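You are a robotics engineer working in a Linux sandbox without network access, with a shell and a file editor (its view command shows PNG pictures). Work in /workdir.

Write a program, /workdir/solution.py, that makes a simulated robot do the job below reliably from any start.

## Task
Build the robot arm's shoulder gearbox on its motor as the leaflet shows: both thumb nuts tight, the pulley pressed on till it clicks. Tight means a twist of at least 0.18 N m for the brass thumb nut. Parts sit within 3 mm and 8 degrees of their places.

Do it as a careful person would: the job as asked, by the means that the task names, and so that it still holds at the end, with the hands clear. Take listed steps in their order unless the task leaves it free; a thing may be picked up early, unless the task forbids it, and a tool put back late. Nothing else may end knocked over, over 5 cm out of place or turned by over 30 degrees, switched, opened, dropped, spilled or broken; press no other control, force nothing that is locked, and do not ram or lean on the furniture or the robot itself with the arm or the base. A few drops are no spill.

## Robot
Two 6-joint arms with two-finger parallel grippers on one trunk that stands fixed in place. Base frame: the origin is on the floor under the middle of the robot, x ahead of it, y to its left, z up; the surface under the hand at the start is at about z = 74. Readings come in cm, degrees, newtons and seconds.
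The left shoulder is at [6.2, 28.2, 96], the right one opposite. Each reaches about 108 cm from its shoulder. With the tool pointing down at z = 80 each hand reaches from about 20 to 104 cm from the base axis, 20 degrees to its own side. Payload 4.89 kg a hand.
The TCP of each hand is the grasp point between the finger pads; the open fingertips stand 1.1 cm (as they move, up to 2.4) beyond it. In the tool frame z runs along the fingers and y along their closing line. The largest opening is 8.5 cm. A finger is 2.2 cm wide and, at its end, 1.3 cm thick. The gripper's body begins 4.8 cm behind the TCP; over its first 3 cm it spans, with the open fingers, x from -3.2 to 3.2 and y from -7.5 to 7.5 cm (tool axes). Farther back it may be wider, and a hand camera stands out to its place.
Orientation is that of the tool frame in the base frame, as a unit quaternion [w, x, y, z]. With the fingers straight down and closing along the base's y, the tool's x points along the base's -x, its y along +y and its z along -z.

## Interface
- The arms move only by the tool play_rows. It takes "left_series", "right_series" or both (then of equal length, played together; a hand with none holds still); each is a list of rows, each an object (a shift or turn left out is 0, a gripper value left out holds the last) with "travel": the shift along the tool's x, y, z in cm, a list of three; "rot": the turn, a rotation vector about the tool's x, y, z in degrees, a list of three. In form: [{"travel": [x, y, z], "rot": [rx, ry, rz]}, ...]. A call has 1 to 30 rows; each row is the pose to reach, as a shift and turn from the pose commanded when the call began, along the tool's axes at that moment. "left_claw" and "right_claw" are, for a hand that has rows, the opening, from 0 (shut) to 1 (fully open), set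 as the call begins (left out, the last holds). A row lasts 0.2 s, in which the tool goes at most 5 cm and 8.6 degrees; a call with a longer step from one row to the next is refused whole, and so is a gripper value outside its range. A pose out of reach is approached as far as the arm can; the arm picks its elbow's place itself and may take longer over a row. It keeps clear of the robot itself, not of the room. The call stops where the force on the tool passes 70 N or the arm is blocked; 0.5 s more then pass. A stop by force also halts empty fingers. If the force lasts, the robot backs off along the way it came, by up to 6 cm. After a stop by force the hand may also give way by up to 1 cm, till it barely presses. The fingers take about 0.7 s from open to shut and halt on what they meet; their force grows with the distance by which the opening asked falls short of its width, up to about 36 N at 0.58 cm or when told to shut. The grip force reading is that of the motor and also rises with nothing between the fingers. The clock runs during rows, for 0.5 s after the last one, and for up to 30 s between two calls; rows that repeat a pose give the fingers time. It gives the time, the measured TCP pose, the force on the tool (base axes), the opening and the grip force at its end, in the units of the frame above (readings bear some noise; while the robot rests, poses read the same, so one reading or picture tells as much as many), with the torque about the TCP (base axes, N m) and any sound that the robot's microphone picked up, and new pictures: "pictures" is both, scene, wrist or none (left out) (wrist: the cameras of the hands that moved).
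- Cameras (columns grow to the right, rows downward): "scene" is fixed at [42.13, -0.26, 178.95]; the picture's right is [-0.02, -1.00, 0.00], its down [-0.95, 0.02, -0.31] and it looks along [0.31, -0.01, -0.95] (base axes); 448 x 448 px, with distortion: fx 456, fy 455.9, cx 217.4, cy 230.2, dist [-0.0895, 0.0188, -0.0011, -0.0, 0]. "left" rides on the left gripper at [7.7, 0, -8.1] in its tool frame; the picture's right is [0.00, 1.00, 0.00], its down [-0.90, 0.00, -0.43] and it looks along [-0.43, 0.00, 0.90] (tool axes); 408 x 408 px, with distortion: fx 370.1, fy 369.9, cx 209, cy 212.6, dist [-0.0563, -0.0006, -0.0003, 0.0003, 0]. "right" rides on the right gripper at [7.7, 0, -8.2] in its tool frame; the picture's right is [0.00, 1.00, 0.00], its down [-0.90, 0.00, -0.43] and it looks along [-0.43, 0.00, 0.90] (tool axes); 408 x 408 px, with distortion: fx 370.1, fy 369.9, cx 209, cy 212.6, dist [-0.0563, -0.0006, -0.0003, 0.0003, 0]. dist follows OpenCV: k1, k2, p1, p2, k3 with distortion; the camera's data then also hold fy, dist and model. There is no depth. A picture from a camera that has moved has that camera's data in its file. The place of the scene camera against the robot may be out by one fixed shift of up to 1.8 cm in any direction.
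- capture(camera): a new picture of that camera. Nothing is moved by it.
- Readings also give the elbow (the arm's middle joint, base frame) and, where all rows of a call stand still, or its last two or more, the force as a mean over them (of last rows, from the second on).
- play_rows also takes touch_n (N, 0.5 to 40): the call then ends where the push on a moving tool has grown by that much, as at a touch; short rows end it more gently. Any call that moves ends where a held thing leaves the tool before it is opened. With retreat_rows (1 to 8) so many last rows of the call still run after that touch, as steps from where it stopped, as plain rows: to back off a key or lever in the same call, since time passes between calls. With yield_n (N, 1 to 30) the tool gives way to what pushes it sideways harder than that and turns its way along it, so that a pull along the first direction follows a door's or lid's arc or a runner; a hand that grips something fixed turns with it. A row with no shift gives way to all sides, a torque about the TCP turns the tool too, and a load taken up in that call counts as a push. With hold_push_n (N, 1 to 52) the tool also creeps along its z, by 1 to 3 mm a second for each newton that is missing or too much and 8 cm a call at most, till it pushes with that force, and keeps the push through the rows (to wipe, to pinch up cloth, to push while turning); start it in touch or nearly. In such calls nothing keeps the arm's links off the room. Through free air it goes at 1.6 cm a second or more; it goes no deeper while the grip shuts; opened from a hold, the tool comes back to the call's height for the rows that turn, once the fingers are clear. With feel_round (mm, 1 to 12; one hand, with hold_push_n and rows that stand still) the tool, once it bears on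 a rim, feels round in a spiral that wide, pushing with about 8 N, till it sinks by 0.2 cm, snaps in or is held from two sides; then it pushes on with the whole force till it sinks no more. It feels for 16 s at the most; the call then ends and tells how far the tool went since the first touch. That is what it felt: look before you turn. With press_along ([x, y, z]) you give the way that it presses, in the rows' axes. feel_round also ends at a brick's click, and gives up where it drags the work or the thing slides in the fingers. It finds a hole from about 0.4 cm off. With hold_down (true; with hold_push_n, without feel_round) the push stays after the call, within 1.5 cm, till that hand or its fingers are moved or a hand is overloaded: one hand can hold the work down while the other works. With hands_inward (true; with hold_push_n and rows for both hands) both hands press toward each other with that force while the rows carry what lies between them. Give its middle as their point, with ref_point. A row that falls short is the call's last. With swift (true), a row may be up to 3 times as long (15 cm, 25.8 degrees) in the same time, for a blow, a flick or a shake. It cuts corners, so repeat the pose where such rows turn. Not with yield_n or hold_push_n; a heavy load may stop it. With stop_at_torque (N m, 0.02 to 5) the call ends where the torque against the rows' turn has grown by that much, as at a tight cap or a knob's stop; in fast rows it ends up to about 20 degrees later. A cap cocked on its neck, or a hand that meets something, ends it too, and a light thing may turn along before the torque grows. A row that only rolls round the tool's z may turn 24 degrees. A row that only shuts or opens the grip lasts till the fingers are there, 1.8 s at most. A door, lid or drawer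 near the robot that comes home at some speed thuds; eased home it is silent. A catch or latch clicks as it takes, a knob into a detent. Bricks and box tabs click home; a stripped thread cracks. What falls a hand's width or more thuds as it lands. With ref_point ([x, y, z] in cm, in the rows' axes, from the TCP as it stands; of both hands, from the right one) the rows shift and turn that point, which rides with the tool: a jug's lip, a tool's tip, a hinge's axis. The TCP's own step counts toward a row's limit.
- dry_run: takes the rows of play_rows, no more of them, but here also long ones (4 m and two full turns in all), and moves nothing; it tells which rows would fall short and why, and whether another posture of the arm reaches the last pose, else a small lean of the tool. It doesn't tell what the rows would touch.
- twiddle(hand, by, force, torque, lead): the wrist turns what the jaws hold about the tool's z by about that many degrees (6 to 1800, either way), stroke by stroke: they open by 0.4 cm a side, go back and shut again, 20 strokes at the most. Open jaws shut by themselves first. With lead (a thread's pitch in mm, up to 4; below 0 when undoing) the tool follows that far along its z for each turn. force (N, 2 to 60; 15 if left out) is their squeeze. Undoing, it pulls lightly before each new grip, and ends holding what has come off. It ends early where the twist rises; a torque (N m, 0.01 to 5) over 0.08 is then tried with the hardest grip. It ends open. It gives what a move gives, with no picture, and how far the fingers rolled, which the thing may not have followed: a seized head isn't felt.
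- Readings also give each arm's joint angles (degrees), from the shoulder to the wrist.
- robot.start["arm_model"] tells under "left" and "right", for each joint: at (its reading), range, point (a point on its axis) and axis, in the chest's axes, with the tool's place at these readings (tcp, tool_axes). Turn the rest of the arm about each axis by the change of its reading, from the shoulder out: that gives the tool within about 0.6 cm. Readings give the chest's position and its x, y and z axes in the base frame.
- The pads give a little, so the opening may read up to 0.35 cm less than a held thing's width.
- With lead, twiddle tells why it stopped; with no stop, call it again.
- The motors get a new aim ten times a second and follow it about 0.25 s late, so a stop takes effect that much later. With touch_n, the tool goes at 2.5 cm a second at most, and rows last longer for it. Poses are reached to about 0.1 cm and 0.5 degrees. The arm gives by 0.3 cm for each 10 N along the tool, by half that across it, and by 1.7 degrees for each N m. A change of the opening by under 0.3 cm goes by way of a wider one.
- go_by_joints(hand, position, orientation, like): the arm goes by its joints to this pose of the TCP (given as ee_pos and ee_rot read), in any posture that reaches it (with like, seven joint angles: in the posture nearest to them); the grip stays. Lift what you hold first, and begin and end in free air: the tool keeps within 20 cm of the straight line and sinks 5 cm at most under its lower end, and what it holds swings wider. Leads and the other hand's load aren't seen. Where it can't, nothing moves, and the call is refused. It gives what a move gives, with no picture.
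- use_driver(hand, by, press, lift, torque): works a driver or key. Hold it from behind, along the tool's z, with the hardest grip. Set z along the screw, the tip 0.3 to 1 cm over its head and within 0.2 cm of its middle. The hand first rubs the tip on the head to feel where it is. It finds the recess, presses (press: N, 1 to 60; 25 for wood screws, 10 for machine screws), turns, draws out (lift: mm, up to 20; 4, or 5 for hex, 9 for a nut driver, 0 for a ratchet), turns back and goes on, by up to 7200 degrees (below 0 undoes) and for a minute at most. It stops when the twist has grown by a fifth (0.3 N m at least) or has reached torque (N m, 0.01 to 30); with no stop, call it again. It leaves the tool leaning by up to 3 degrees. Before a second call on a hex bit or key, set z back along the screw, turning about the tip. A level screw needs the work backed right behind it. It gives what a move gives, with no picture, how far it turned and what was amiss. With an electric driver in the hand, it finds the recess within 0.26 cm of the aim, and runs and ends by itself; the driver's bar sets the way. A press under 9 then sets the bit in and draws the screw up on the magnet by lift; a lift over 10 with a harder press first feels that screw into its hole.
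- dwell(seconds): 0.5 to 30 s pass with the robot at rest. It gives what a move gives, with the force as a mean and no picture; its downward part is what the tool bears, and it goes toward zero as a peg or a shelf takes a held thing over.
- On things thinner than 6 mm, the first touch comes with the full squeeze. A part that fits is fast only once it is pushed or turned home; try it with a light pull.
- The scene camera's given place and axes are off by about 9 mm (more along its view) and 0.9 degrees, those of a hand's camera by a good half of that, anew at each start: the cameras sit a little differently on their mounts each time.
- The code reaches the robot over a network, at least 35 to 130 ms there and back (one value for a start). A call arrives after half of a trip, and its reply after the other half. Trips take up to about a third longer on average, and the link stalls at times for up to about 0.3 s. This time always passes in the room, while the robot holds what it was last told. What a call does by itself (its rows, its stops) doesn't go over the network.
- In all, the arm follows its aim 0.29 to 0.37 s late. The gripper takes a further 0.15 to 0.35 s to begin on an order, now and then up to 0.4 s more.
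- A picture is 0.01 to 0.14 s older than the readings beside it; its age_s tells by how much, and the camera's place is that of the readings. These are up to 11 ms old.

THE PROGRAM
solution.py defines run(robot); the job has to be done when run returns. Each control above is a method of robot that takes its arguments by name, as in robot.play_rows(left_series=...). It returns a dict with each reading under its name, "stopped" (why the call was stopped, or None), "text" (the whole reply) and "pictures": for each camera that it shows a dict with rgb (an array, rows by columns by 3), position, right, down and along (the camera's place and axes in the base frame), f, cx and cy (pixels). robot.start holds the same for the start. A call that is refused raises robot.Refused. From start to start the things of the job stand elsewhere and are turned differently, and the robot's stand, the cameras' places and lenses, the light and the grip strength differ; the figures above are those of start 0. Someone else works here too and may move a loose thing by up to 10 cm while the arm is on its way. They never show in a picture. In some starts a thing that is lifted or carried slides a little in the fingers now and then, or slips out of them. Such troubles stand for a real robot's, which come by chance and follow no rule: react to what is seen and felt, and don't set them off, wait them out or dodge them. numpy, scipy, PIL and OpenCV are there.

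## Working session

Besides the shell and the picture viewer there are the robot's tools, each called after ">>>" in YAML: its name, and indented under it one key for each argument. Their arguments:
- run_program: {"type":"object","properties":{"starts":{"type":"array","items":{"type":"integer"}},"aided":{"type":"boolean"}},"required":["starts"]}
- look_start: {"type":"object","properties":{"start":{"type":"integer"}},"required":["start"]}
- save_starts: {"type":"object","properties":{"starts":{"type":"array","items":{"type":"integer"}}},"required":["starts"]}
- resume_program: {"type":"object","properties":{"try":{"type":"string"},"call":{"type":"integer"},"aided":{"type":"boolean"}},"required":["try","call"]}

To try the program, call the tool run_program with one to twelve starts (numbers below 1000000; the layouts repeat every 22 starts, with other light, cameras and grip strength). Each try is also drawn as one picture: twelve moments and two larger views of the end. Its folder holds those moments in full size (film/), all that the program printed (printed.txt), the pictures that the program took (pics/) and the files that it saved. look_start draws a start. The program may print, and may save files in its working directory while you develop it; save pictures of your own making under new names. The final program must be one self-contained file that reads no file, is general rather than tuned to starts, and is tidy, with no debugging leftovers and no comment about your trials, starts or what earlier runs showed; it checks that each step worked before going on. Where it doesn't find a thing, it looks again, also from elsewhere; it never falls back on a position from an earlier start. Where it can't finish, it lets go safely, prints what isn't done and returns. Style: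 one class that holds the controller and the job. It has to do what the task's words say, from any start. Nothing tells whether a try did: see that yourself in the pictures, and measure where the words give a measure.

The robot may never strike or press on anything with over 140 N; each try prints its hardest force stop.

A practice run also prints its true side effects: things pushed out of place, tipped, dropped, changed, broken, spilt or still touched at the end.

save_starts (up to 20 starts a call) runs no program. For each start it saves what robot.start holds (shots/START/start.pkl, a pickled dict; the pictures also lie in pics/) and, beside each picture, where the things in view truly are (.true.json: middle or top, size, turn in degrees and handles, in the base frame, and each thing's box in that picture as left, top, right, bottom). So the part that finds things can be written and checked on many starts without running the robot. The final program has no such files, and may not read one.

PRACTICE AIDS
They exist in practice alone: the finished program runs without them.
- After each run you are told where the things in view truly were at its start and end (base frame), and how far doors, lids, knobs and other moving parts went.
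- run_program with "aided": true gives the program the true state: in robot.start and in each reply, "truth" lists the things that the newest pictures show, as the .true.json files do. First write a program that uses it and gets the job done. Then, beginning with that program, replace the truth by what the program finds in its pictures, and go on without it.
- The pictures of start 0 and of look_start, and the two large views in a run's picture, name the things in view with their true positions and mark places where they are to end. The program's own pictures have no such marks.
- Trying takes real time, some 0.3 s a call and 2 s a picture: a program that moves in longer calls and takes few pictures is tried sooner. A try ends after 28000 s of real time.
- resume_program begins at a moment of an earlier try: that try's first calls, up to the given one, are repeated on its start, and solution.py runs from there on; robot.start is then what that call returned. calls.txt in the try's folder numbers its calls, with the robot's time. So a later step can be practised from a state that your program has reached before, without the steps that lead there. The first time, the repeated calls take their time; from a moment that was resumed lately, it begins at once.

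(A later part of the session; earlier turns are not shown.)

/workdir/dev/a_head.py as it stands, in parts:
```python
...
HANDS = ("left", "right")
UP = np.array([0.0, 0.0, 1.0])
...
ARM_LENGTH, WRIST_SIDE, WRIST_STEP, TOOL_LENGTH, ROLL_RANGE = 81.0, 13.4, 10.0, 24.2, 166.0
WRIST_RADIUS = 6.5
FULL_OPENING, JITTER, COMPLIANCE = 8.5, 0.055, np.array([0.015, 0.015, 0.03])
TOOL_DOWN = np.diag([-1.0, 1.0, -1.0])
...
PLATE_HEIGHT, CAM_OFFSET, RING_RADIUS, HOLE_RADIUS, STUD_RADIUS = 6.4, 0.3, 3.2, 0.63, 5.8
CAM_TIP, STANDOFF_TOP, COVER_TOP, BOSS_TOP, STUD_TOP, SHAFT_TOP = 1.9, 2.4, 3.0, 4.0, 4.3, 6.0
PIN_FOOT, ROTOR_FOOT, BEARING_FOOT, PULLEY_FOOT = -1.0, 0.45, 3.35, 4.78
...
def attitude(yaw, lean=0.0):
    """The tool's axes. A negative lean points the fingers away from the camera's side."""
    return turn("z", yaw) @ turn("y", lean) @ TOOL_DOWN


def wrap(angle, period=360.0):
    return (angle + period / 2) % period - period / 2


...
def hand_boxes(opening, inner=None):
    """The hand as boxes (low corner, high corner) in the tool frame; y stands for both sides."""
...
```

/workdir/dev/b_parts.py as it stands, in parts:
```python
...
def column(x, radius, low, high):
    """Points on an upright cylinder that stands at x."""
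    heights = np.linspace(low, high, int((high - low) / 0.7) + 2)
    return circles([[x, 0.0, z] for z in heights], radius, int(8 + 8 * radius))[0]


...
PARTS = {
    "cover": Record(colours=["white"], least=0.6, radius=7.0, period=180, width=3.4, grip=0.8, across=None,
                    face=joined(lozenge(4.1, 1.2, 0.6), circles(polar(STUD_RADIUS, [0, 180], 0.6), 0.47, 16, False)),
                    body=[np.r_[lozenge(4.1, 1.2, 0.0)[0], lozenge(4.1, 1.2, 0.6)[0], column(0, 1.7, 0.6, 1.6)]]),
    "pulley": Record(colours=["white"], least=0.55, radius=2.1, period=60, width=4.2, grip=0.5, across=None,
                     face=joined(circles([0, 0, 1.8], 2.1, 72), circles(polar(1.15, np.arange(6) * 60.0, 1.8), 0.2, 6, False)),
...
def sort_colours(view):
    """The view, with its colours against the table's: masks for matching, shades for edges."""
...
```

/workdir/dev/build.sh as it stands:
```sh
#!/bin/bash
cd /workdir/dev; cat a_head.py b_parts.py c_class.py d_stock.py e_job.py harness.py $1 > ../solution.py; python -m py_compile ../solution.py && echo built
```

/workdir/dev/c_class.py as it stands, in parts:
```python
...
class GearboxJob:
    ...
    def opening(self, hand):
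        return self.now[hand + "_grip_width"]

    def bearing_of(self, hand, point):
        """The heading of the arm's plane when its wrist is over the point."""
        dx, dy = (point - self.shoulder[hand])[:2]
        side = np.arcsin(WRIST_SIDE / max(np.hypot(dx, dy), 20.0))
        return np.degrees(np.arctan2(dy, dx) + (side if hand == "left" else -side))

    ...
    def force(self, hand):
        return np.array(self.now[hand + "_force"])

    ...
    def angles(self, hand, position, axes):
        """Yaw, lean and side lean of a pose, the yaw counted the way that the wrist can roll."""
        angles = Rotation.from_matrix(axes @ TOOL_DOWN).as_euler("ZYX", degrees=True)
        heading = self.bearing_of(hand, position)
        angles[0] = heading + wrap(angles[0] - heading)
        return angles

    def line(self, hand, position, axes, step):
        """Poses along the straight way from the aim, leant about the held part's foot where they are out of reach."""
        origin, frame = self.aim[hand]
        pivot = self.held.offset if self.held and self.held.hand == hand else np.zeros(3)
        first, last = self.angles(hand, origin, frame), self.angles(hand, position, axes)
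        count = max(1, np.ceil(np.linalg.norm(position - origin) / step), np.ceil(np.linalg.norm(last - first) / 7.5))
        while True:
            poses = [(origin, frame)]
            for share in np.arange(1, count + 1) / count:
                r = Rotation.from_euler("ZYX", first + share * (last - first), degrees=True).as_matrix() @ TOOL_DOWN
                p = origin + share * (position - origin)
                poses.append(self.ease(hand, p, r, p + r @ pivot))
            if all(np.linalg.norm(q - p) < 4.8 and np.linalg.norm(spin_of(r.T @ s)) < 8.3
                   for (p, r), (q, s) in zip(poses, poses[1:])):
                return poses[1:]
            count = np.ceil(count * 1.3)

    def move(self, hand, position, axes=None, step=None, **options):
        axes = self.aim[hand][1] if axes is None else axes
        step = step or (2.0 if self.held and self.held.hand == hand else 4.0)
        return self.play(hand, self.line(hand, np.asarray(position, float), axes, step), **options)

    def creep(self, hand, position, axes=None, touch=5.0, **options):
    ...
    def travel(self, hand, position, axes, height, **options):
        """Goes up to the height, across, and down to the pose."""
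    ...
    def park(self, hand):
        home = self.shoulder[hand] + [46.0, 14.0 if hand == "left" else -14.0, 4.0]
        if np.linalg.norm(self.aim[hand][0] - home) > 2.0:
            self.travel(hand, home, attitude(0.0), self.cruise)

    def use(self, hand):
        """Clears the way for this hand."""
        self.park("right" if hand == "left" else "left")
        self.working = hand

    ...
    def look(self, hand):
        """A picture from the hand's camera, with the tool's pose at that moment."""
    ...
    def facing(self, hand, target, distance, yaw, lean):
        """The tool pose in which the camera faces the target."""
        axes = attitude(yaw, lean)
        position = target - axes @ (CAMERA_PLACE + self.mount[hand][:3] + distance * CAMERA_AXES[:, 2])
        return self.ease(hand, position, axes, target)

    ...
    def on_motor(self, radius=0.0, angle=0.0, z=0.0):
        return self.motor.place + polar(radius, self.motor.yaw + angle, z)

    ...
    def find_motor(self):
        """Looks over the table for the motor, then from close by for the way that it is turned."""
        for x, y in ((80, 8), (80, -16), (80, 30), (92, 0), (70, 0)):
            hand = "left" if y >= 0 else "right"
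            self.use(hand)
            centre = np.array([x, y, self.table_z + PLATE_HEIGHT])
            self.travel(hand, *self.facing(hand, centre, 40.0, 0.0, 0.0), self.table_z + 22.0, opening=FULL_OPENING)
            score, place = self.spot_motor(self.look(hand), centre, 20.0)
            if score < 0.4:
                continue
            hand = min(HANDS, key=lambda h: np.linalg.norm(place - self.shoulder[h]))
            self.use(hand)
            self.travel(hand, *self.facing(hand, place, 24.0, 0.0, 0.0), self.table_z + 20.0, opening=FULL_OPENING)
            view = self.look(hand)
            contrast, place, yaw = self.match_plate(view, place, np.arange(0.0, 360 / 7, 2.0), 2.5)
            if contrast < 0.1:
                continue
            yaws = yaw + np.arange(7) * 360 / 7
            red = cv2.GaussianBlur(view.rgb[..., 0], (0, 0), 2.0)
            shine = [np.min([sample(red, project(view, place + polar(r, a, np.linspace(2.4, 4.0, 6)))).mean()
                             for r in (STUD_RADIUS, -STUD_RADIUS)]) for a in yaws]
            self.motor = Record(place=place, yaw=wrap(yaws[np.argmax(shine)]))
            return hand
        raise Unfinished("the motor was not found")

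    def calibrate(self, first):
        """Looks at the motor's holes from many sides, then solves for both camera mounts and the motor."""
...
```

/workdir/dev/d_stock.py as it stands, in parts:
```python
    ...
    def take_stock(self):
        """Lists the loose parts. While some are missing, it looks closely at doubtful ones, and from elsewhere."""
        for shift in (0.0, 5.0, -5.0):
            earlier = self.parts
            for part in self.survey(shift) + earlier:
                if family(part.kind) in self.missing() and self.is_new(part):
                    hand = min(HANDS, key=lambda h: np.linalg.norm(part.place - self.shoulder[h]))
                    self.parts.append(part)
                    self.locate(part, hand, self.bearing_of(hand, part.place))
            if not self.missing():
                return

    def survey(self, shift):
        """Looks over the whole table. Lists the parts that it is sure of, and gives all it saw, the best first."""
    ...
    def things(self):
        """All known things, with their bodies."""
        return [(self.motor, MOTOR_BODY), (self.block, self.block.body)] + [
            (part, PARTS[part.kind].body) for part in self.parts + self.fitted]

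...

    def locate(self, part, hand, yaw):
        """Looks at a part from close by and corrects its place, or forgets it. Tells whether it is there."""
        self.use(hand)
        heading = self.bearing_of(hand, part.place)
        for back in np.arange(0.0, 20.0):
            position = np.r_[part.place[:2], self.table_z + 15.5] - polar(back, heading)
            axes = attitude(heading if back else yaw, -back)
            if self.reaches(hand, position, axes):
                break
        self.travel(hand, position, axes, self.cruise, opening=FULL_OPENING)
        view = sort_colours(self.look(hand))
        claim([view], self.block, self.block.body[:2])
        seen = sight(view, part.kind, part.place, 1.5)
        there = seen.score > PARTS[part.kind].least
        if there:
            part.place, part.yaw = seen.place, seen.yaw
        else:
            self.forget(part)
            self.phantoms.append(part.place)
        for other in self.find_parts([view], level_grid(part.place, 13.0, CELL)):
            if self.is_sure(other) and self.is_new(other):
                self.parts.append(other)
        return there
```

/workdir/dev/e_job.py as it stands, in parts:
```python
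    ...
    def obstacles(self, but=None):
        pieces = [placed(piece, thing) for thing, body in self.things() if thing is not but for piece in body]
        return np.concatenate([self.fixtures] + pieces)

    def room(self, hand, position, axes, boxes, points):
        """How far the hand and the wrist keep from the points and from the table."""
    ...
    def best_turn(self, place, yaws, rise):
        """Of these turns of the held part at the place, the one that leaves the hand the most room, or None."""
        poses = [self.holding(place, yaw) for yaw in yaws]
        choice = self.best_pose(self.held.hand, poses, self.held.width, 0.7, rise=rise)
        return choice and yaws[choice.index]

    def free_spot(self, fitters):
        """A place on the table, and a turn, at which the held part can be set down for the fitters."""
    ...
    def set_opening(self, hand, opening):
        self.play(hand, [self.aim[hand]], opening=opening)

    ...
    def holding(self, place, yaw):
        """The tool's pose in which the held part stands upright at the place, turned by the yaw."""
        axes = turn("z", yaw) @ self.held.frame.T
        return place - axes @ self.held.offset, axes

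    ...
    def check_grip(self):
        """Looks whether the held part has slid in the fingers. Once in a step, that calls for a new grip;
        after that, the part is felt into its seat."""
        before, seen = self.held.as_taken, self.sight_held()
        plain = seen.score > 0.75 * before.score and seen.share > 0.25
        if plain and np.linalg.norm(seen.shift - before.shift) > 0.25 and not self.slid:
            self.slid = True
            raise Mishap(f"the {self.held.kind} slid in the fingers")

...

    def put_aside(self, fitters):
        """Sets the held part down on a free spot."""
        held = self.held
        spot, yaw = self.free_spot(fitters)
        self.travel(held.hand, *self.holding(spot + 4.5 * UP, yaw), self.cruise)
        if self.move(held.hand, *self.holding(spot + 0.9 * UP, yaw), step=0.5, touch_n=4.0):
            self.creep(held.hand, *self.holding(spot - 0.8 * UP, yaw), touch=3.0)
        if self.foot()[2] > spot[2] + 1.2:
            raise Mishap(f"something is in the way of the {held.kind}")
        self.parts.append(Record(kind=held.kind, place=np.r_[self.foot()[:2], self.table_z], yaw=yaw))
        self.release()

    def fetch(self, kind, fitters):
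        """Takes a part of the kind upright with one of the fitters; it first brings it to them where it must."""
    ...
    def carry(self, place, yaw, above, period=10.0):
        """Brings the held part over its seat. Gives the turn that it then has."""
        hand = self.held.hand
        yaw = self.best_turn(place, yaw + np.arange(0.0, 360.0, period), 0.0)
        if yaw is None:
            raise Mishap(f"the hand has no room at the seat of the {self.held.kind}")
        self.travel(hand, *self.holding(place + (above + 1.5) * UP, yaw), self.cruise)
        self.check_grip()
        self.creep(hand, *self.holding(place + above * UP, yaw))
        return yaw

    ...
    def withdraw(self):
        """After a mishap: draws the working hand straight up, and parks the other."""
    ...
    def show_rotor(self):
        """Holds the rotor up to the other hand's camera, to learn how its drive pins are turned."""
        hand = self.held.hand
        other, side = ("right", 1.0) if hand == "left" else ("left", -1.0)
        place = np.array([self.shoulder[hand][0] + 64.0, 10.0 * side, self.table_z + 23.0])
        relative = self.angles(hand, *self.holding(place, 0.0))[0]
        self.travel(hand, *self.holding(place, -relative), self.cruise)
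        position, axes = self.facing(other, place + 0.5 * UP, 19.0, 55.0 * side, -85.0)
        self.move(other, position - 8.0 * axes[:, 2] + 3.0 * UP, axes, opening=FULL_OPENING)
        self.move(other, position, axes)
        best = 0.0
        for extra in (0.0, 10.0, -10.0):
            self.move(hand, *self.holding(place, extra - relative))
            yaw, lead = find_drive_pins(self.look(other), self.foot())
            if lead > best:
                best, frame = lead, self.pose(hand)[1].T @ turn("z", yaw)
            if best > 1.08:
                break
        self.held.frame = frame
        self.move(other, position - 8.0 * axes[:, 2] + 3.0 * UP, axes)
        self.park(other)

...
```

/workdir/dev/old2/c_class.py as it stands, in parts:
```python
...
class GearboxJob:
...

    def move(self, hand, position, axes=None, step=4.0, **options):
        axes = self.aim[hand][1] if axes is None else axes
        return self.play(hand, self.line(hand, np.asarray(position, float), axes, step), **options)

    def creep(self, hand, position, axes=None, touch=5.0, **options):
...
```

View /tmp/m.png

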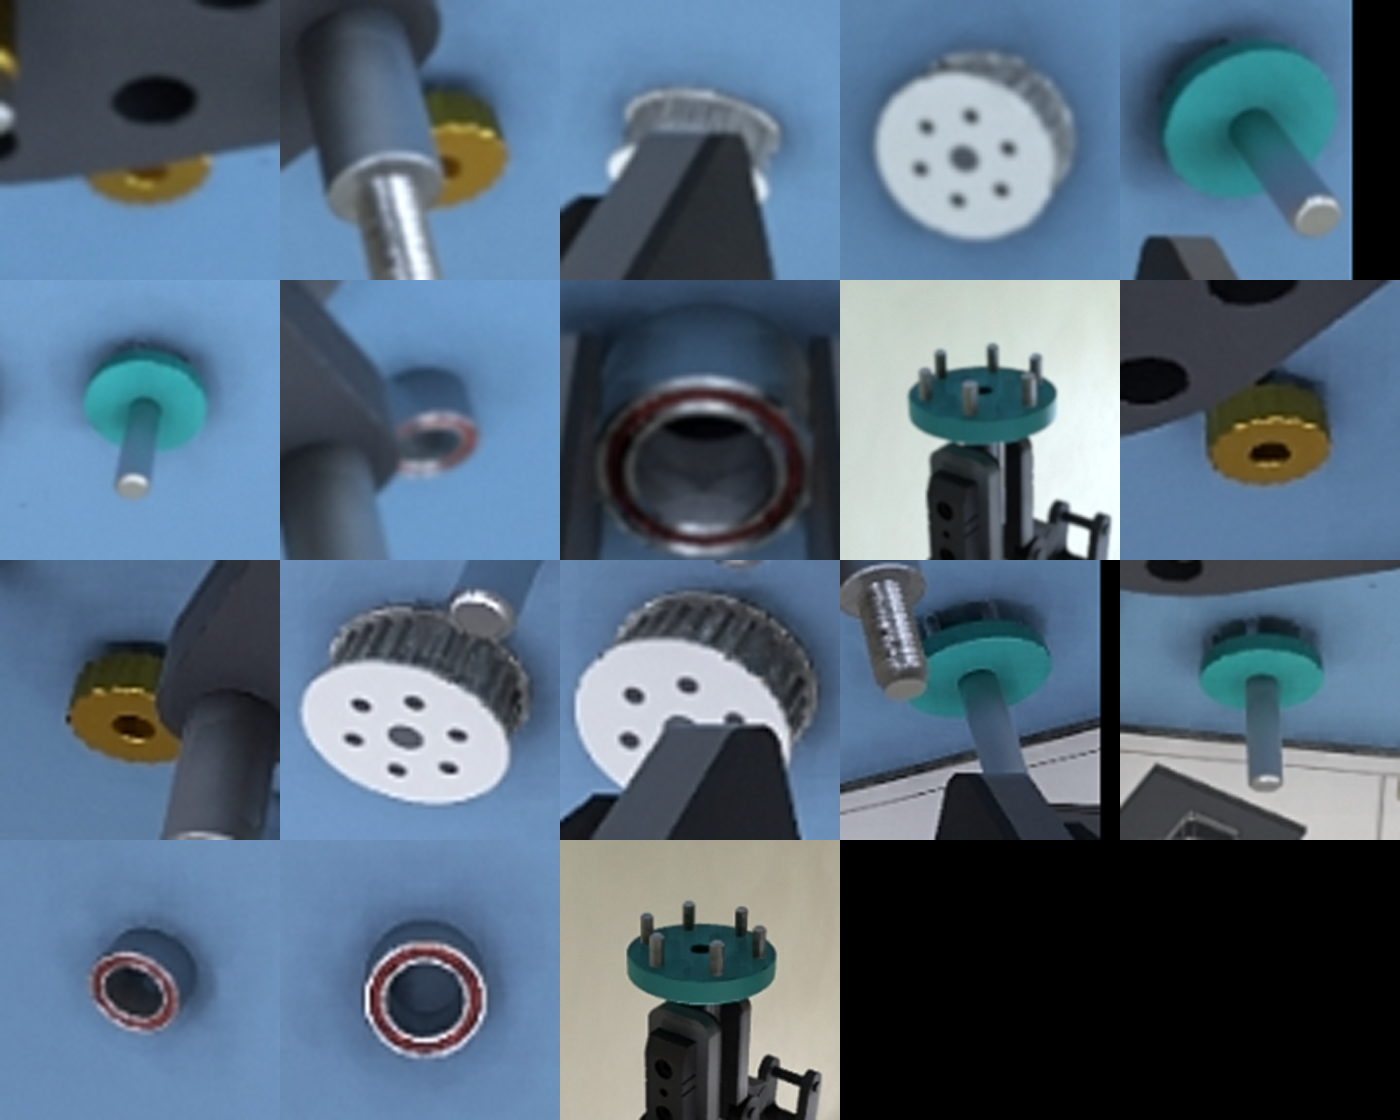

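```bash
cd /workdir/dev; mkdir -p old3; cp a_head.py b_parts.py c_class.py d_stock.py e_job.py harness.py old3/
python - <<'E'
import re
def sub(f,a,b,n=1):
    s=open(f).read(); assert s.count(a)>=1,(f,a); assert n!=1 or s.count(a)==1,(f,a,s.count(a)); open(f,'w').write(s.replace(a,b))
sub('c_class.py','''    def line(self, hand, position, axes, step):
        """Poses along the straight way from the aim, leant about the held part's foot where they are out of reach."""
        origin, frame = self.aim[hand]
''','''    def line(self, hand, start, goal, step):
        """Poses along the straight way to the goal, leant about the held part's foot where they are out of reach."""
        (origin, frame), (position, axes) = start, goal
''')
sub('c_class.py','''    def move(self, hand, position, axes=None, step=None, **options):
        axes = self.aim[hand][1] if axes is None else axes
        step = step or (2.0 if self.held and self.held.hand == hand else 4.0)
        return self.play(hand, self.line(hand, np.asarray(position, float), axes, step), **options)
''','''    def move(self, hand, position, axes=None, step=4.0, **options):
        axes = self.aim[hand][1] if axes is None else axes
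        return self.play(hand, self.line(hand, self.aim[hand], (position, axes), step), **options)
''')
sub('e_job.py','''    def put_aside(self, fitters):
        """Sets the held part down on a free spot."""
        held = self.held
        spot, yaw = self.free_spot(fitters)
        self.travel(held.hand, *self.holding(spot + 4.5 * UP, yaw), self.cruise)
''','''    def convey(self, place, yaw):
        """Brings the held part to the place, no higher than it and the hand need to pass over things."""
        held, hand = self.held, self.held.hand
        start, goal = self.aim[hand], self.holding(place, yaw)
        body = held.offset + np.concatenate(PARTS[held.kind].body) @ held.frame.T
        points, boxes = self.obstacles(), hand_boxes(held.width)
        way, floors = [start] + self.line(hand, start, goal, CARRY_STEP), []
        for position, axes in way:
            part = position + body @ axes.T
            under = points[cKDTree(part[:, :2]).query(points[:, :2])[0] < 2.0, 2].max(initial=self.table_z)
            z = position[2] + under + 1.8 - part[:, 2].min()
            while z < self.cruise and self.room(hand, np.r_[position[:2], z - 1.0], axes, boxes, points) < 0.5:
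                z += 0.5
            floors.append(min(z, self.cruise))
        floors[0], floors[-1] = max(floors[0], start[0][2]), max(floors[-1], goal[0][2])
        track = [position[:2] for position, _ in way]
        heights = np.max(floors - 1.5 * np.maximum(cdist(track, track) - 1.0, 0.0), axis=1)
        way = [start] + [(np.r_[position[:2], z], axes) for (position, axes), z in zip(way, heights)] + [goal]
        self.play(hand, [pose for leg in zip(way, way[1:]) for pose in self.line(hand, *leg, 1.2 * CARRY_STEP)])

    def put_aside(self, fitters):
        """Sets the held part down on a free spot."""
        held = self.held
        spot, yaw = self.free_spot(fitters)
        self.convey(spot + 3.0 * UP, yaw)
''')
sub('e_job.py','self.travel(hand, *self.holding(place + (above + 1.5) * UP, yaw), self.cruise)','self.convey(place + (above + 1.5) * UP, yaw)')
sub('e_job.py','self.travel(hand, *self.holding(place, -relative), self.cruise)','self.convey(place, -relative)')
sub('e_job.py','seen.score > 0.75 * before.score and seen.share > 0.25','seen.score > 0.75 * before.score and min(seen.share, before.share) > 0.25')
sub('a_head.py','WRIST_RADIUS = 6.5\n','WRIST_RADIUS, CARRY_STEP = 6.5, 2.0\n')
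sub('d_stock.py','''    def locate(self, part, hand, yaw):''','''    def nearest(self, place):
        return min(HANDS, key=lambda hand: np.linalg.norm(place - self.shoulder[hand]))

    def look_round(self, place, distance):
        """Pictures of a place from up to four sides."""
        hand, views = self.nearest(place), []
        self.use(hand)
        for yaw in self.bearing_of(hand, place) + np.array([-135.0, -45.0, 45.0, 135.0]):
            pose = self.facing(hand, place, distance, yaw, 0.0)
            if self.room(hand, *pose, hand_boxes(FULL_OPENING), self.obstacles()) > 0.5:
                self.travel(hand, *pose, self.cruise, opening=FULL_OPENING)
                views.append(sort_colours(self.look(hand)))
        return views

    def locate(self, part, hand, yaw):''')
sub('d_stock.py','hand = min(HANDS, key=lambda h: np.linalg.norm(part.place - self.shoulder[h]))','hand = self.nearest(part.place)')
sub('c_class.py','hand = min(HANDS, key=lambda h: np.linalg.norm(place - self.shoulder[h]))','hand = self.nearest(place)')
E
cat > x11.py <<'E'
NAMES={'bearing':'bearing','disc':'disc','pin':'pin','rotor':'rotor','cover':'cover','nut':'nut','pulley':'pulley'}
def true_things(j):
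    r=j.robot.r.capture(camera='scene'); j.robot.n+=1
    t=r['truth']
    return t['things'] if isinstance(t,dict) else t
def experiment(j):
    rng=np.random.default_rng(int(abs(j.now['left_ee_pos'][0]*1000+j.now['right_ee_pos'][2]*77)))
    play=j.play
    def play2(hand,poses,*a,**k):
        o=j.aim[hand][0]; r=play(hand,poses,*a,**k); d=poses[-1][0]-o
        if j.held and np.linalg.norm(d)>5: print('drift',len(poses),d,j.pose(hand)[0]-poses[-1][0],j.force(hand))
        return r
    j.play=play2
    j.calibrate(j.find_motor()); j.take_stock()
    seats={'bearing':(j.on_motor(CAM_OFFSET),2.2),'disc':(j.on_motor(CAM_OFFSET),2.2),'rotor':(j.on_motor(z=ROTOR_FOOT),2.3),'cover':(j.on_motor(z=STANDOFF_TOP),4.0),'pulley':(j.on_motor(z=PULLEY_FOOT),1.6)}
    kinds=list(rng.permutation(['rotor','nut','bearing','pulley','pin','pin','nut',rng.choice(['cover','disc'])]))[:6]
    dropped=[]; log=open('drops.pkl','wb')
    for kind in kinds:
        try:
            seat,above=seats.get(kind) or ((j.on_motor(RING_RADIUS,rng.integers(7)*360/7,PIN_FOOT),2.5) if kind=='pin' else (j.on_motor(STUD_RADIUS,rng.integers(2)*180,COVER_TOP),1.7))
            fitters=j.fitters(kind,seat); j.fetch(kind,fitters); hand=j.held.hand; w=j.held.width
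            mode='tilt' if kind in ('nut','bearing','pulley','rotor') and rng.random()<0.45 else 'way'
            if mode=='way':
                yaw=j.best_turn(seat,np.arange(0,360,10.),0.0) or 0.0
                got=[]; j.play=lambda h,p,*a,**k: got.extend(p)
                j.convey(seat+(above+1.5)*UP,yaw); j.play=play2
                left=rng.uniform(1.0,11.0); k=next(i for i,(p,r) in enumerate(got) if np.linalg.norm((p-got[-1][0])[:2])<left)
                j.play(hand,got[:max(k,1)]); foot=j.foot(); j.held=None
                try: j.play(hand,[got[max(k,1)-1]]*3,opening=w+1.5)
                except Mishap as m: print('x',m)
            else:
                spot,yaw=j.free_spot(fitters); j.convey(spot+5*UP,yaw)
                p,r=j.aim[hand]; head=j.bearing_of(hand,p); y0=j.angles(hand,p,r)[0]
                lean=-65.0 if abs(wrap(y0-head))<90 else 65.0
                ax=attitude(y0,lean); pos=spot+5.5*UP-ax@j.held.offset
                while j.room(hand,pos,ax,hand_boxes(w+1.5),j.obstacles())<0.5 and pos[2]<95: pos=pos+0.5*UP
                j.move(hand,np.r_[p[:2],max(p[2],pos[2])+2],r,step=2); j.move(hand,pos+2*UP,ax,step=2); j.move(hand,pos,ax,step=2)
                foot=j.foot(); j.held=None; j.set_opening(hand,w+1.5)
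        except Mishap as m:
            print('x',m); j.play=play2; mode='slip'; foot=j.pose(j.working)[0]
            if j.held and j.opening(j.held.hand)>0.5: j.set_opening(j.held.hand,j.held.width+1.5)
            j.held=None
        except Unfinished as m:
            print('x',m); break
        for _ in range(2):
            try: j.withdraw(); break
            except Mishap as m: print('x',m)
        for h in HANDS: j.park(h)
        T=true_things(j); known=[p.place for p in j.parts+dropped]
        new=[t for t in T if kind in t['name'] and all(np.linalg.norm((np.array(t['centre'])-k)[:2])>0.8 for k in known)]
        print('DROP',kind,mode,'from',foot-j.motor.place,'->',[(np.array(t['centre'])-j.motor.place,t.get('size'),{a:b for a,b in t.items() if a not in ('name','centre','size','box')}) for t in new])
        first=j.robot.n
        if new:
            c=np.array(new[0]['centre']); dropped.append(Record(place=c))
            j.look_round(c+np.r_[rng.normal(0,0.3,2),0],27.0)
            j.fixtures=np.r_[j.fixtures,c+column(0,1.5,-0.5,2.5)]
        else:
            j.look_round(j.on_motor(z=-4.0),33.0)
        pickle.dump(dict(kind=kind,mode=mode,foot=foot,new=new,T=T,first=first,last=j.robot.n),log); log.flush()
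    first=j.robot.n; j.look_round(j.on_motor(z=-4.0),33.0); mid=j.robot.n
    j.survey(0.0)
    for h in HANDS: j.park(h)
    pickle.dump(dict(kind='end',T=true_things(j),first=first,last=mid),log); log.flush()
    print('DONE',j.now['time'],j.robot.n)
E
./build.sh x11.py; python - <<'E'
import json,glob
print(open(glob.glob('/workdir/shots/12/pics/*scene*.true.json')[0]).read()[:1500])
E
grep -n "truth" /workdir/dev/x*.py | head
```

```text
built
{"time_s": 0.0, "things": [{"name": "steel bearing", "centre": [67.1, 19.9, 74.6], "size": [2.0, 2.0, 1.3], "yaw": 163.0, "tilt": 0, "foot_top_z": [74.0, 75.3], "box": [162, 221, 171, 230]}, {"name": "steel bearing", "centre": [71.9, 20.0, 74.6], "size": [2.0, 2.0, 1.3], "yaw": -148.0, "tilt": 0, "foot_top_z": [74.0, 75.3], "box": [174, 206, 182, 215]}, {"name": "orange lobed disc", "centre": [77.1, 47.8, 74.6], "size": [5.1, 5.6, 1.2], "yaw": 39.0, "tilt": 0, "foot_top_z": [74.0, 75.2], "box": [96, 124, 118, 144]}, {"name": "steel ring pin", "centre": [97.4, 3.6, 75.7], "size": [1.2, 1.2, 3.4], "yaw": 96.0, "tilt": 0, "foot_top_z": [74.0, 77.4], "box": [286, 166, 293, 174]}, {"name": "steel ring pin", "centre": [92.5, 5.6, 75.7], "size": [1.2, 1.2, 3.4], "yaw": 17.0, "tilt": 0, "foot_top_z": [74.0, 77.4], "box": [269, 176, 275, 184]}, {"name": "steel ring pin", "centre": [72.2, 11.5, 75.7], "size": [1.2, 1.2, 3.4], "yaw": 56.0, "tilt": 0, "foot_top_z": [74.0, 77.4], "box": [203, 224, 208, 232]}, {"name": "steel ring pin", "centre": [88.3, -3.2, 75.7], "size": [1.2, 1.2, 3.4], "yaw": 167.0, "tilt": 0, "foot_top_z": [74.0, 77.4], "box": [288, 209, 294, 217]}, {"name": "steel ring pin", "centre": [65.3, -0.3, 75.7], "size": [1.2, 1.2, 3.4], "yaw": 152.0, "tilt": 0, "foot_top_z": [74.0, 77.4], "box": [224, 275, 228, 282]}, {"name":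 "steel ring pin", "centre": [68.2, 24.4, 75.7], "size": [1.2, 1.2, 3.4], "yaw": 123.0, "tilt": 0, "foot_top_z": [74.0, 77.4], "box": [151, 206, 158, 
/workdir/dev/x11.py:4:    t=r['truth']
```

```bash
cd /workdir/dev; cat > x12.py <<'E'
def experiment(j):
    r=j.robot.r.capture(camera='scene')
    print(list(r.keys())); print(str(r['truth'])[:700])
    j.look('left'); print(str(j.now['truth'])[:300])
E
./build.sh x12.py
```

```text
built
```

>>> run_program:
  starts: [0]
  aided: true

```text
start 0: the program ran to its end; ended at 2 s after 2 calls; force stops 0; side effects: none; picture: runs/023_start0/film.png
truly, at the start (base frame, cm): steel bearing middle [95.7, 7.8, 74.6], turned 27.0 degrees; steel bearing middle [71.4, 14.0, 74.6], turned -114.0 degrees; orange lobed disc middle [84.0, -4.2, 74.6], turned 109.0 degrees; steel ring pin middle [72.8, 19.0, 75.7], turned -64.0 degrees; steel ring pin middle [84.5, -14.3, 75.7], turned 155.0 degrees; steel ring pin middle [82.1, 24.3, 75.7], turned 122.0 degrees; steel ring pin middle [89.9, 9.6, 75.7], turned 145.0 degrees; steel ring pin middle [88.6, 23.8, 75.7], turned 51.0 degrees; steel ring pin middle [66.1, -14.5, 75.7], turned -22.0 degrees; steel ring pin middle [65.7, 11.6, 75.7], turned -71.0 degrees; teal output rotor middle [76.8, 45.8, 76.8], turned 6.0 degrees; white gearbox cover middle [97.1, 36.3, 74.8], turned 15.0 degrees; brass thumb nut middle [64.9, -20.8, 74.7], turned 109.0 degrees; brass thumb nut middle [68.7, 6.2, 74.7], turned -94.0 degrees; white timing pulley middle [93.4, -11.1, 74.9], turned -168.0 degrees; shoulder motor middle [81.0, 10.0, 79.3], turned -90.0 degrees
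truly, at the end (base frame, cm): steel bearing middle [95.7, 7.8, 74.6], turned 27.0 degrees; steel bearing middle [71.4, 14.0, 74.6], turned -114.0 degrees; orange lobed disc middle [84.0, -4.2, 74.6], turned 109.0 degrees; steel ring pin middle [72.8, 19.0, 75.7], turned -64.0 degrees; steel ring pin middle [84.5, -14.3, 75.7], turned 155.0 degrees; steel ring pin middle [82.1, 24.3, 75.7], turned 122.0 degrees; steel ring pin middle [89.9, 9.6, 75.7], turned 145.0 degrees; steel ring pin middle [88.6, 23.8, 75.7], turned 51.0 degrees; steel ring pin middle [66.1, -14.5, 75.7], turned -22.0 degrees; steel ring pin middle [65.7, 11.6, 75.7], turned -71.0 degrees; teal output rotor middle [76.8, 45.8, 76.8], turned 6.0 degrees; white gearbox cover middle [97.1, 36.3, 74.8], turned 15.0 degrees; brass thumb nut middle [64.9, -20.8, 74.7], turned 109.0 degrees; brass thumb nut middle [68.7, 6.2, 74.7], turned -94.0 degrees; white timing pulley middle [93.4, -11.1, 74.9], turned -168.0 degrees; shoulder motor middle [81.0, 10.0, 79.3], turned -90.0 degrees
```

```bash
cat /workdir/runs/023_start0/out.txt
```

```text
['stopped', 'text', 'taken', 'truth', 'pictures']
[{'name': 'steel bearing', 'centre': [95.7, 7.8, 74.6], 'size': [2.0, 2.0, 1.3], 'yaw': 27.0, 'tilt': 0, 'foot_top_z': [74.0, 75.3]}, {'name': 'steel bearing', 'centre': [71.4, 14.0, 74.6], 'size': [2.0, 2.0, 1.3], 'yaw': -114.0, 'tilt': 0, 'foot_top_z': [74.0, 75.3]}, {'name': 'orange lobed disc', 'centre': [84.0, -4.2, 74.6], 'size': [5.1, 5.6, 1.2], 'yaw': 109.0, 'tilt': 0, 'foot_top_z': [74.0, 75.2]}, {'name': 'steel ring pin', 'centre': [72.8, 19.0, 75.7], 'size': [1.2, 1.2, 3.4], 'yaw': -64.0, 'tilt': 0, 'foot_top_z': [74.0, 77.4]}, {'name': 'steel ring pin', 'centre': [84.5, -14.3, 75.7], 'size': [1.2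, 1.2, 3.4], 'yaw': 155.0, 'tilt': 0, 'foot_top_z': [74.0, 77.4]}, {'name': 'steel ri
[{'name': 'steel bearing', 'centre': [95.7, 7.8, 74.6], 'size': [2.0, 2.0, 1.3], 'yaw': 27.0, 'tilt': 0, 'foot_top_z': [74.0, 75.3]}, {'name': 'steel bearing', 'centre': [71.4, 14.0, 74.6], 'size': [2.0, 2.0, 1.3], 'yaw': -114.0, 'tilt': 0, 'foot_top_z': [74.0, 75.3]}, {'name': 'orange lobed disc', 
```

```bash
cd /workdir/dev; ./build.sh x11.py
```

```text
built
```

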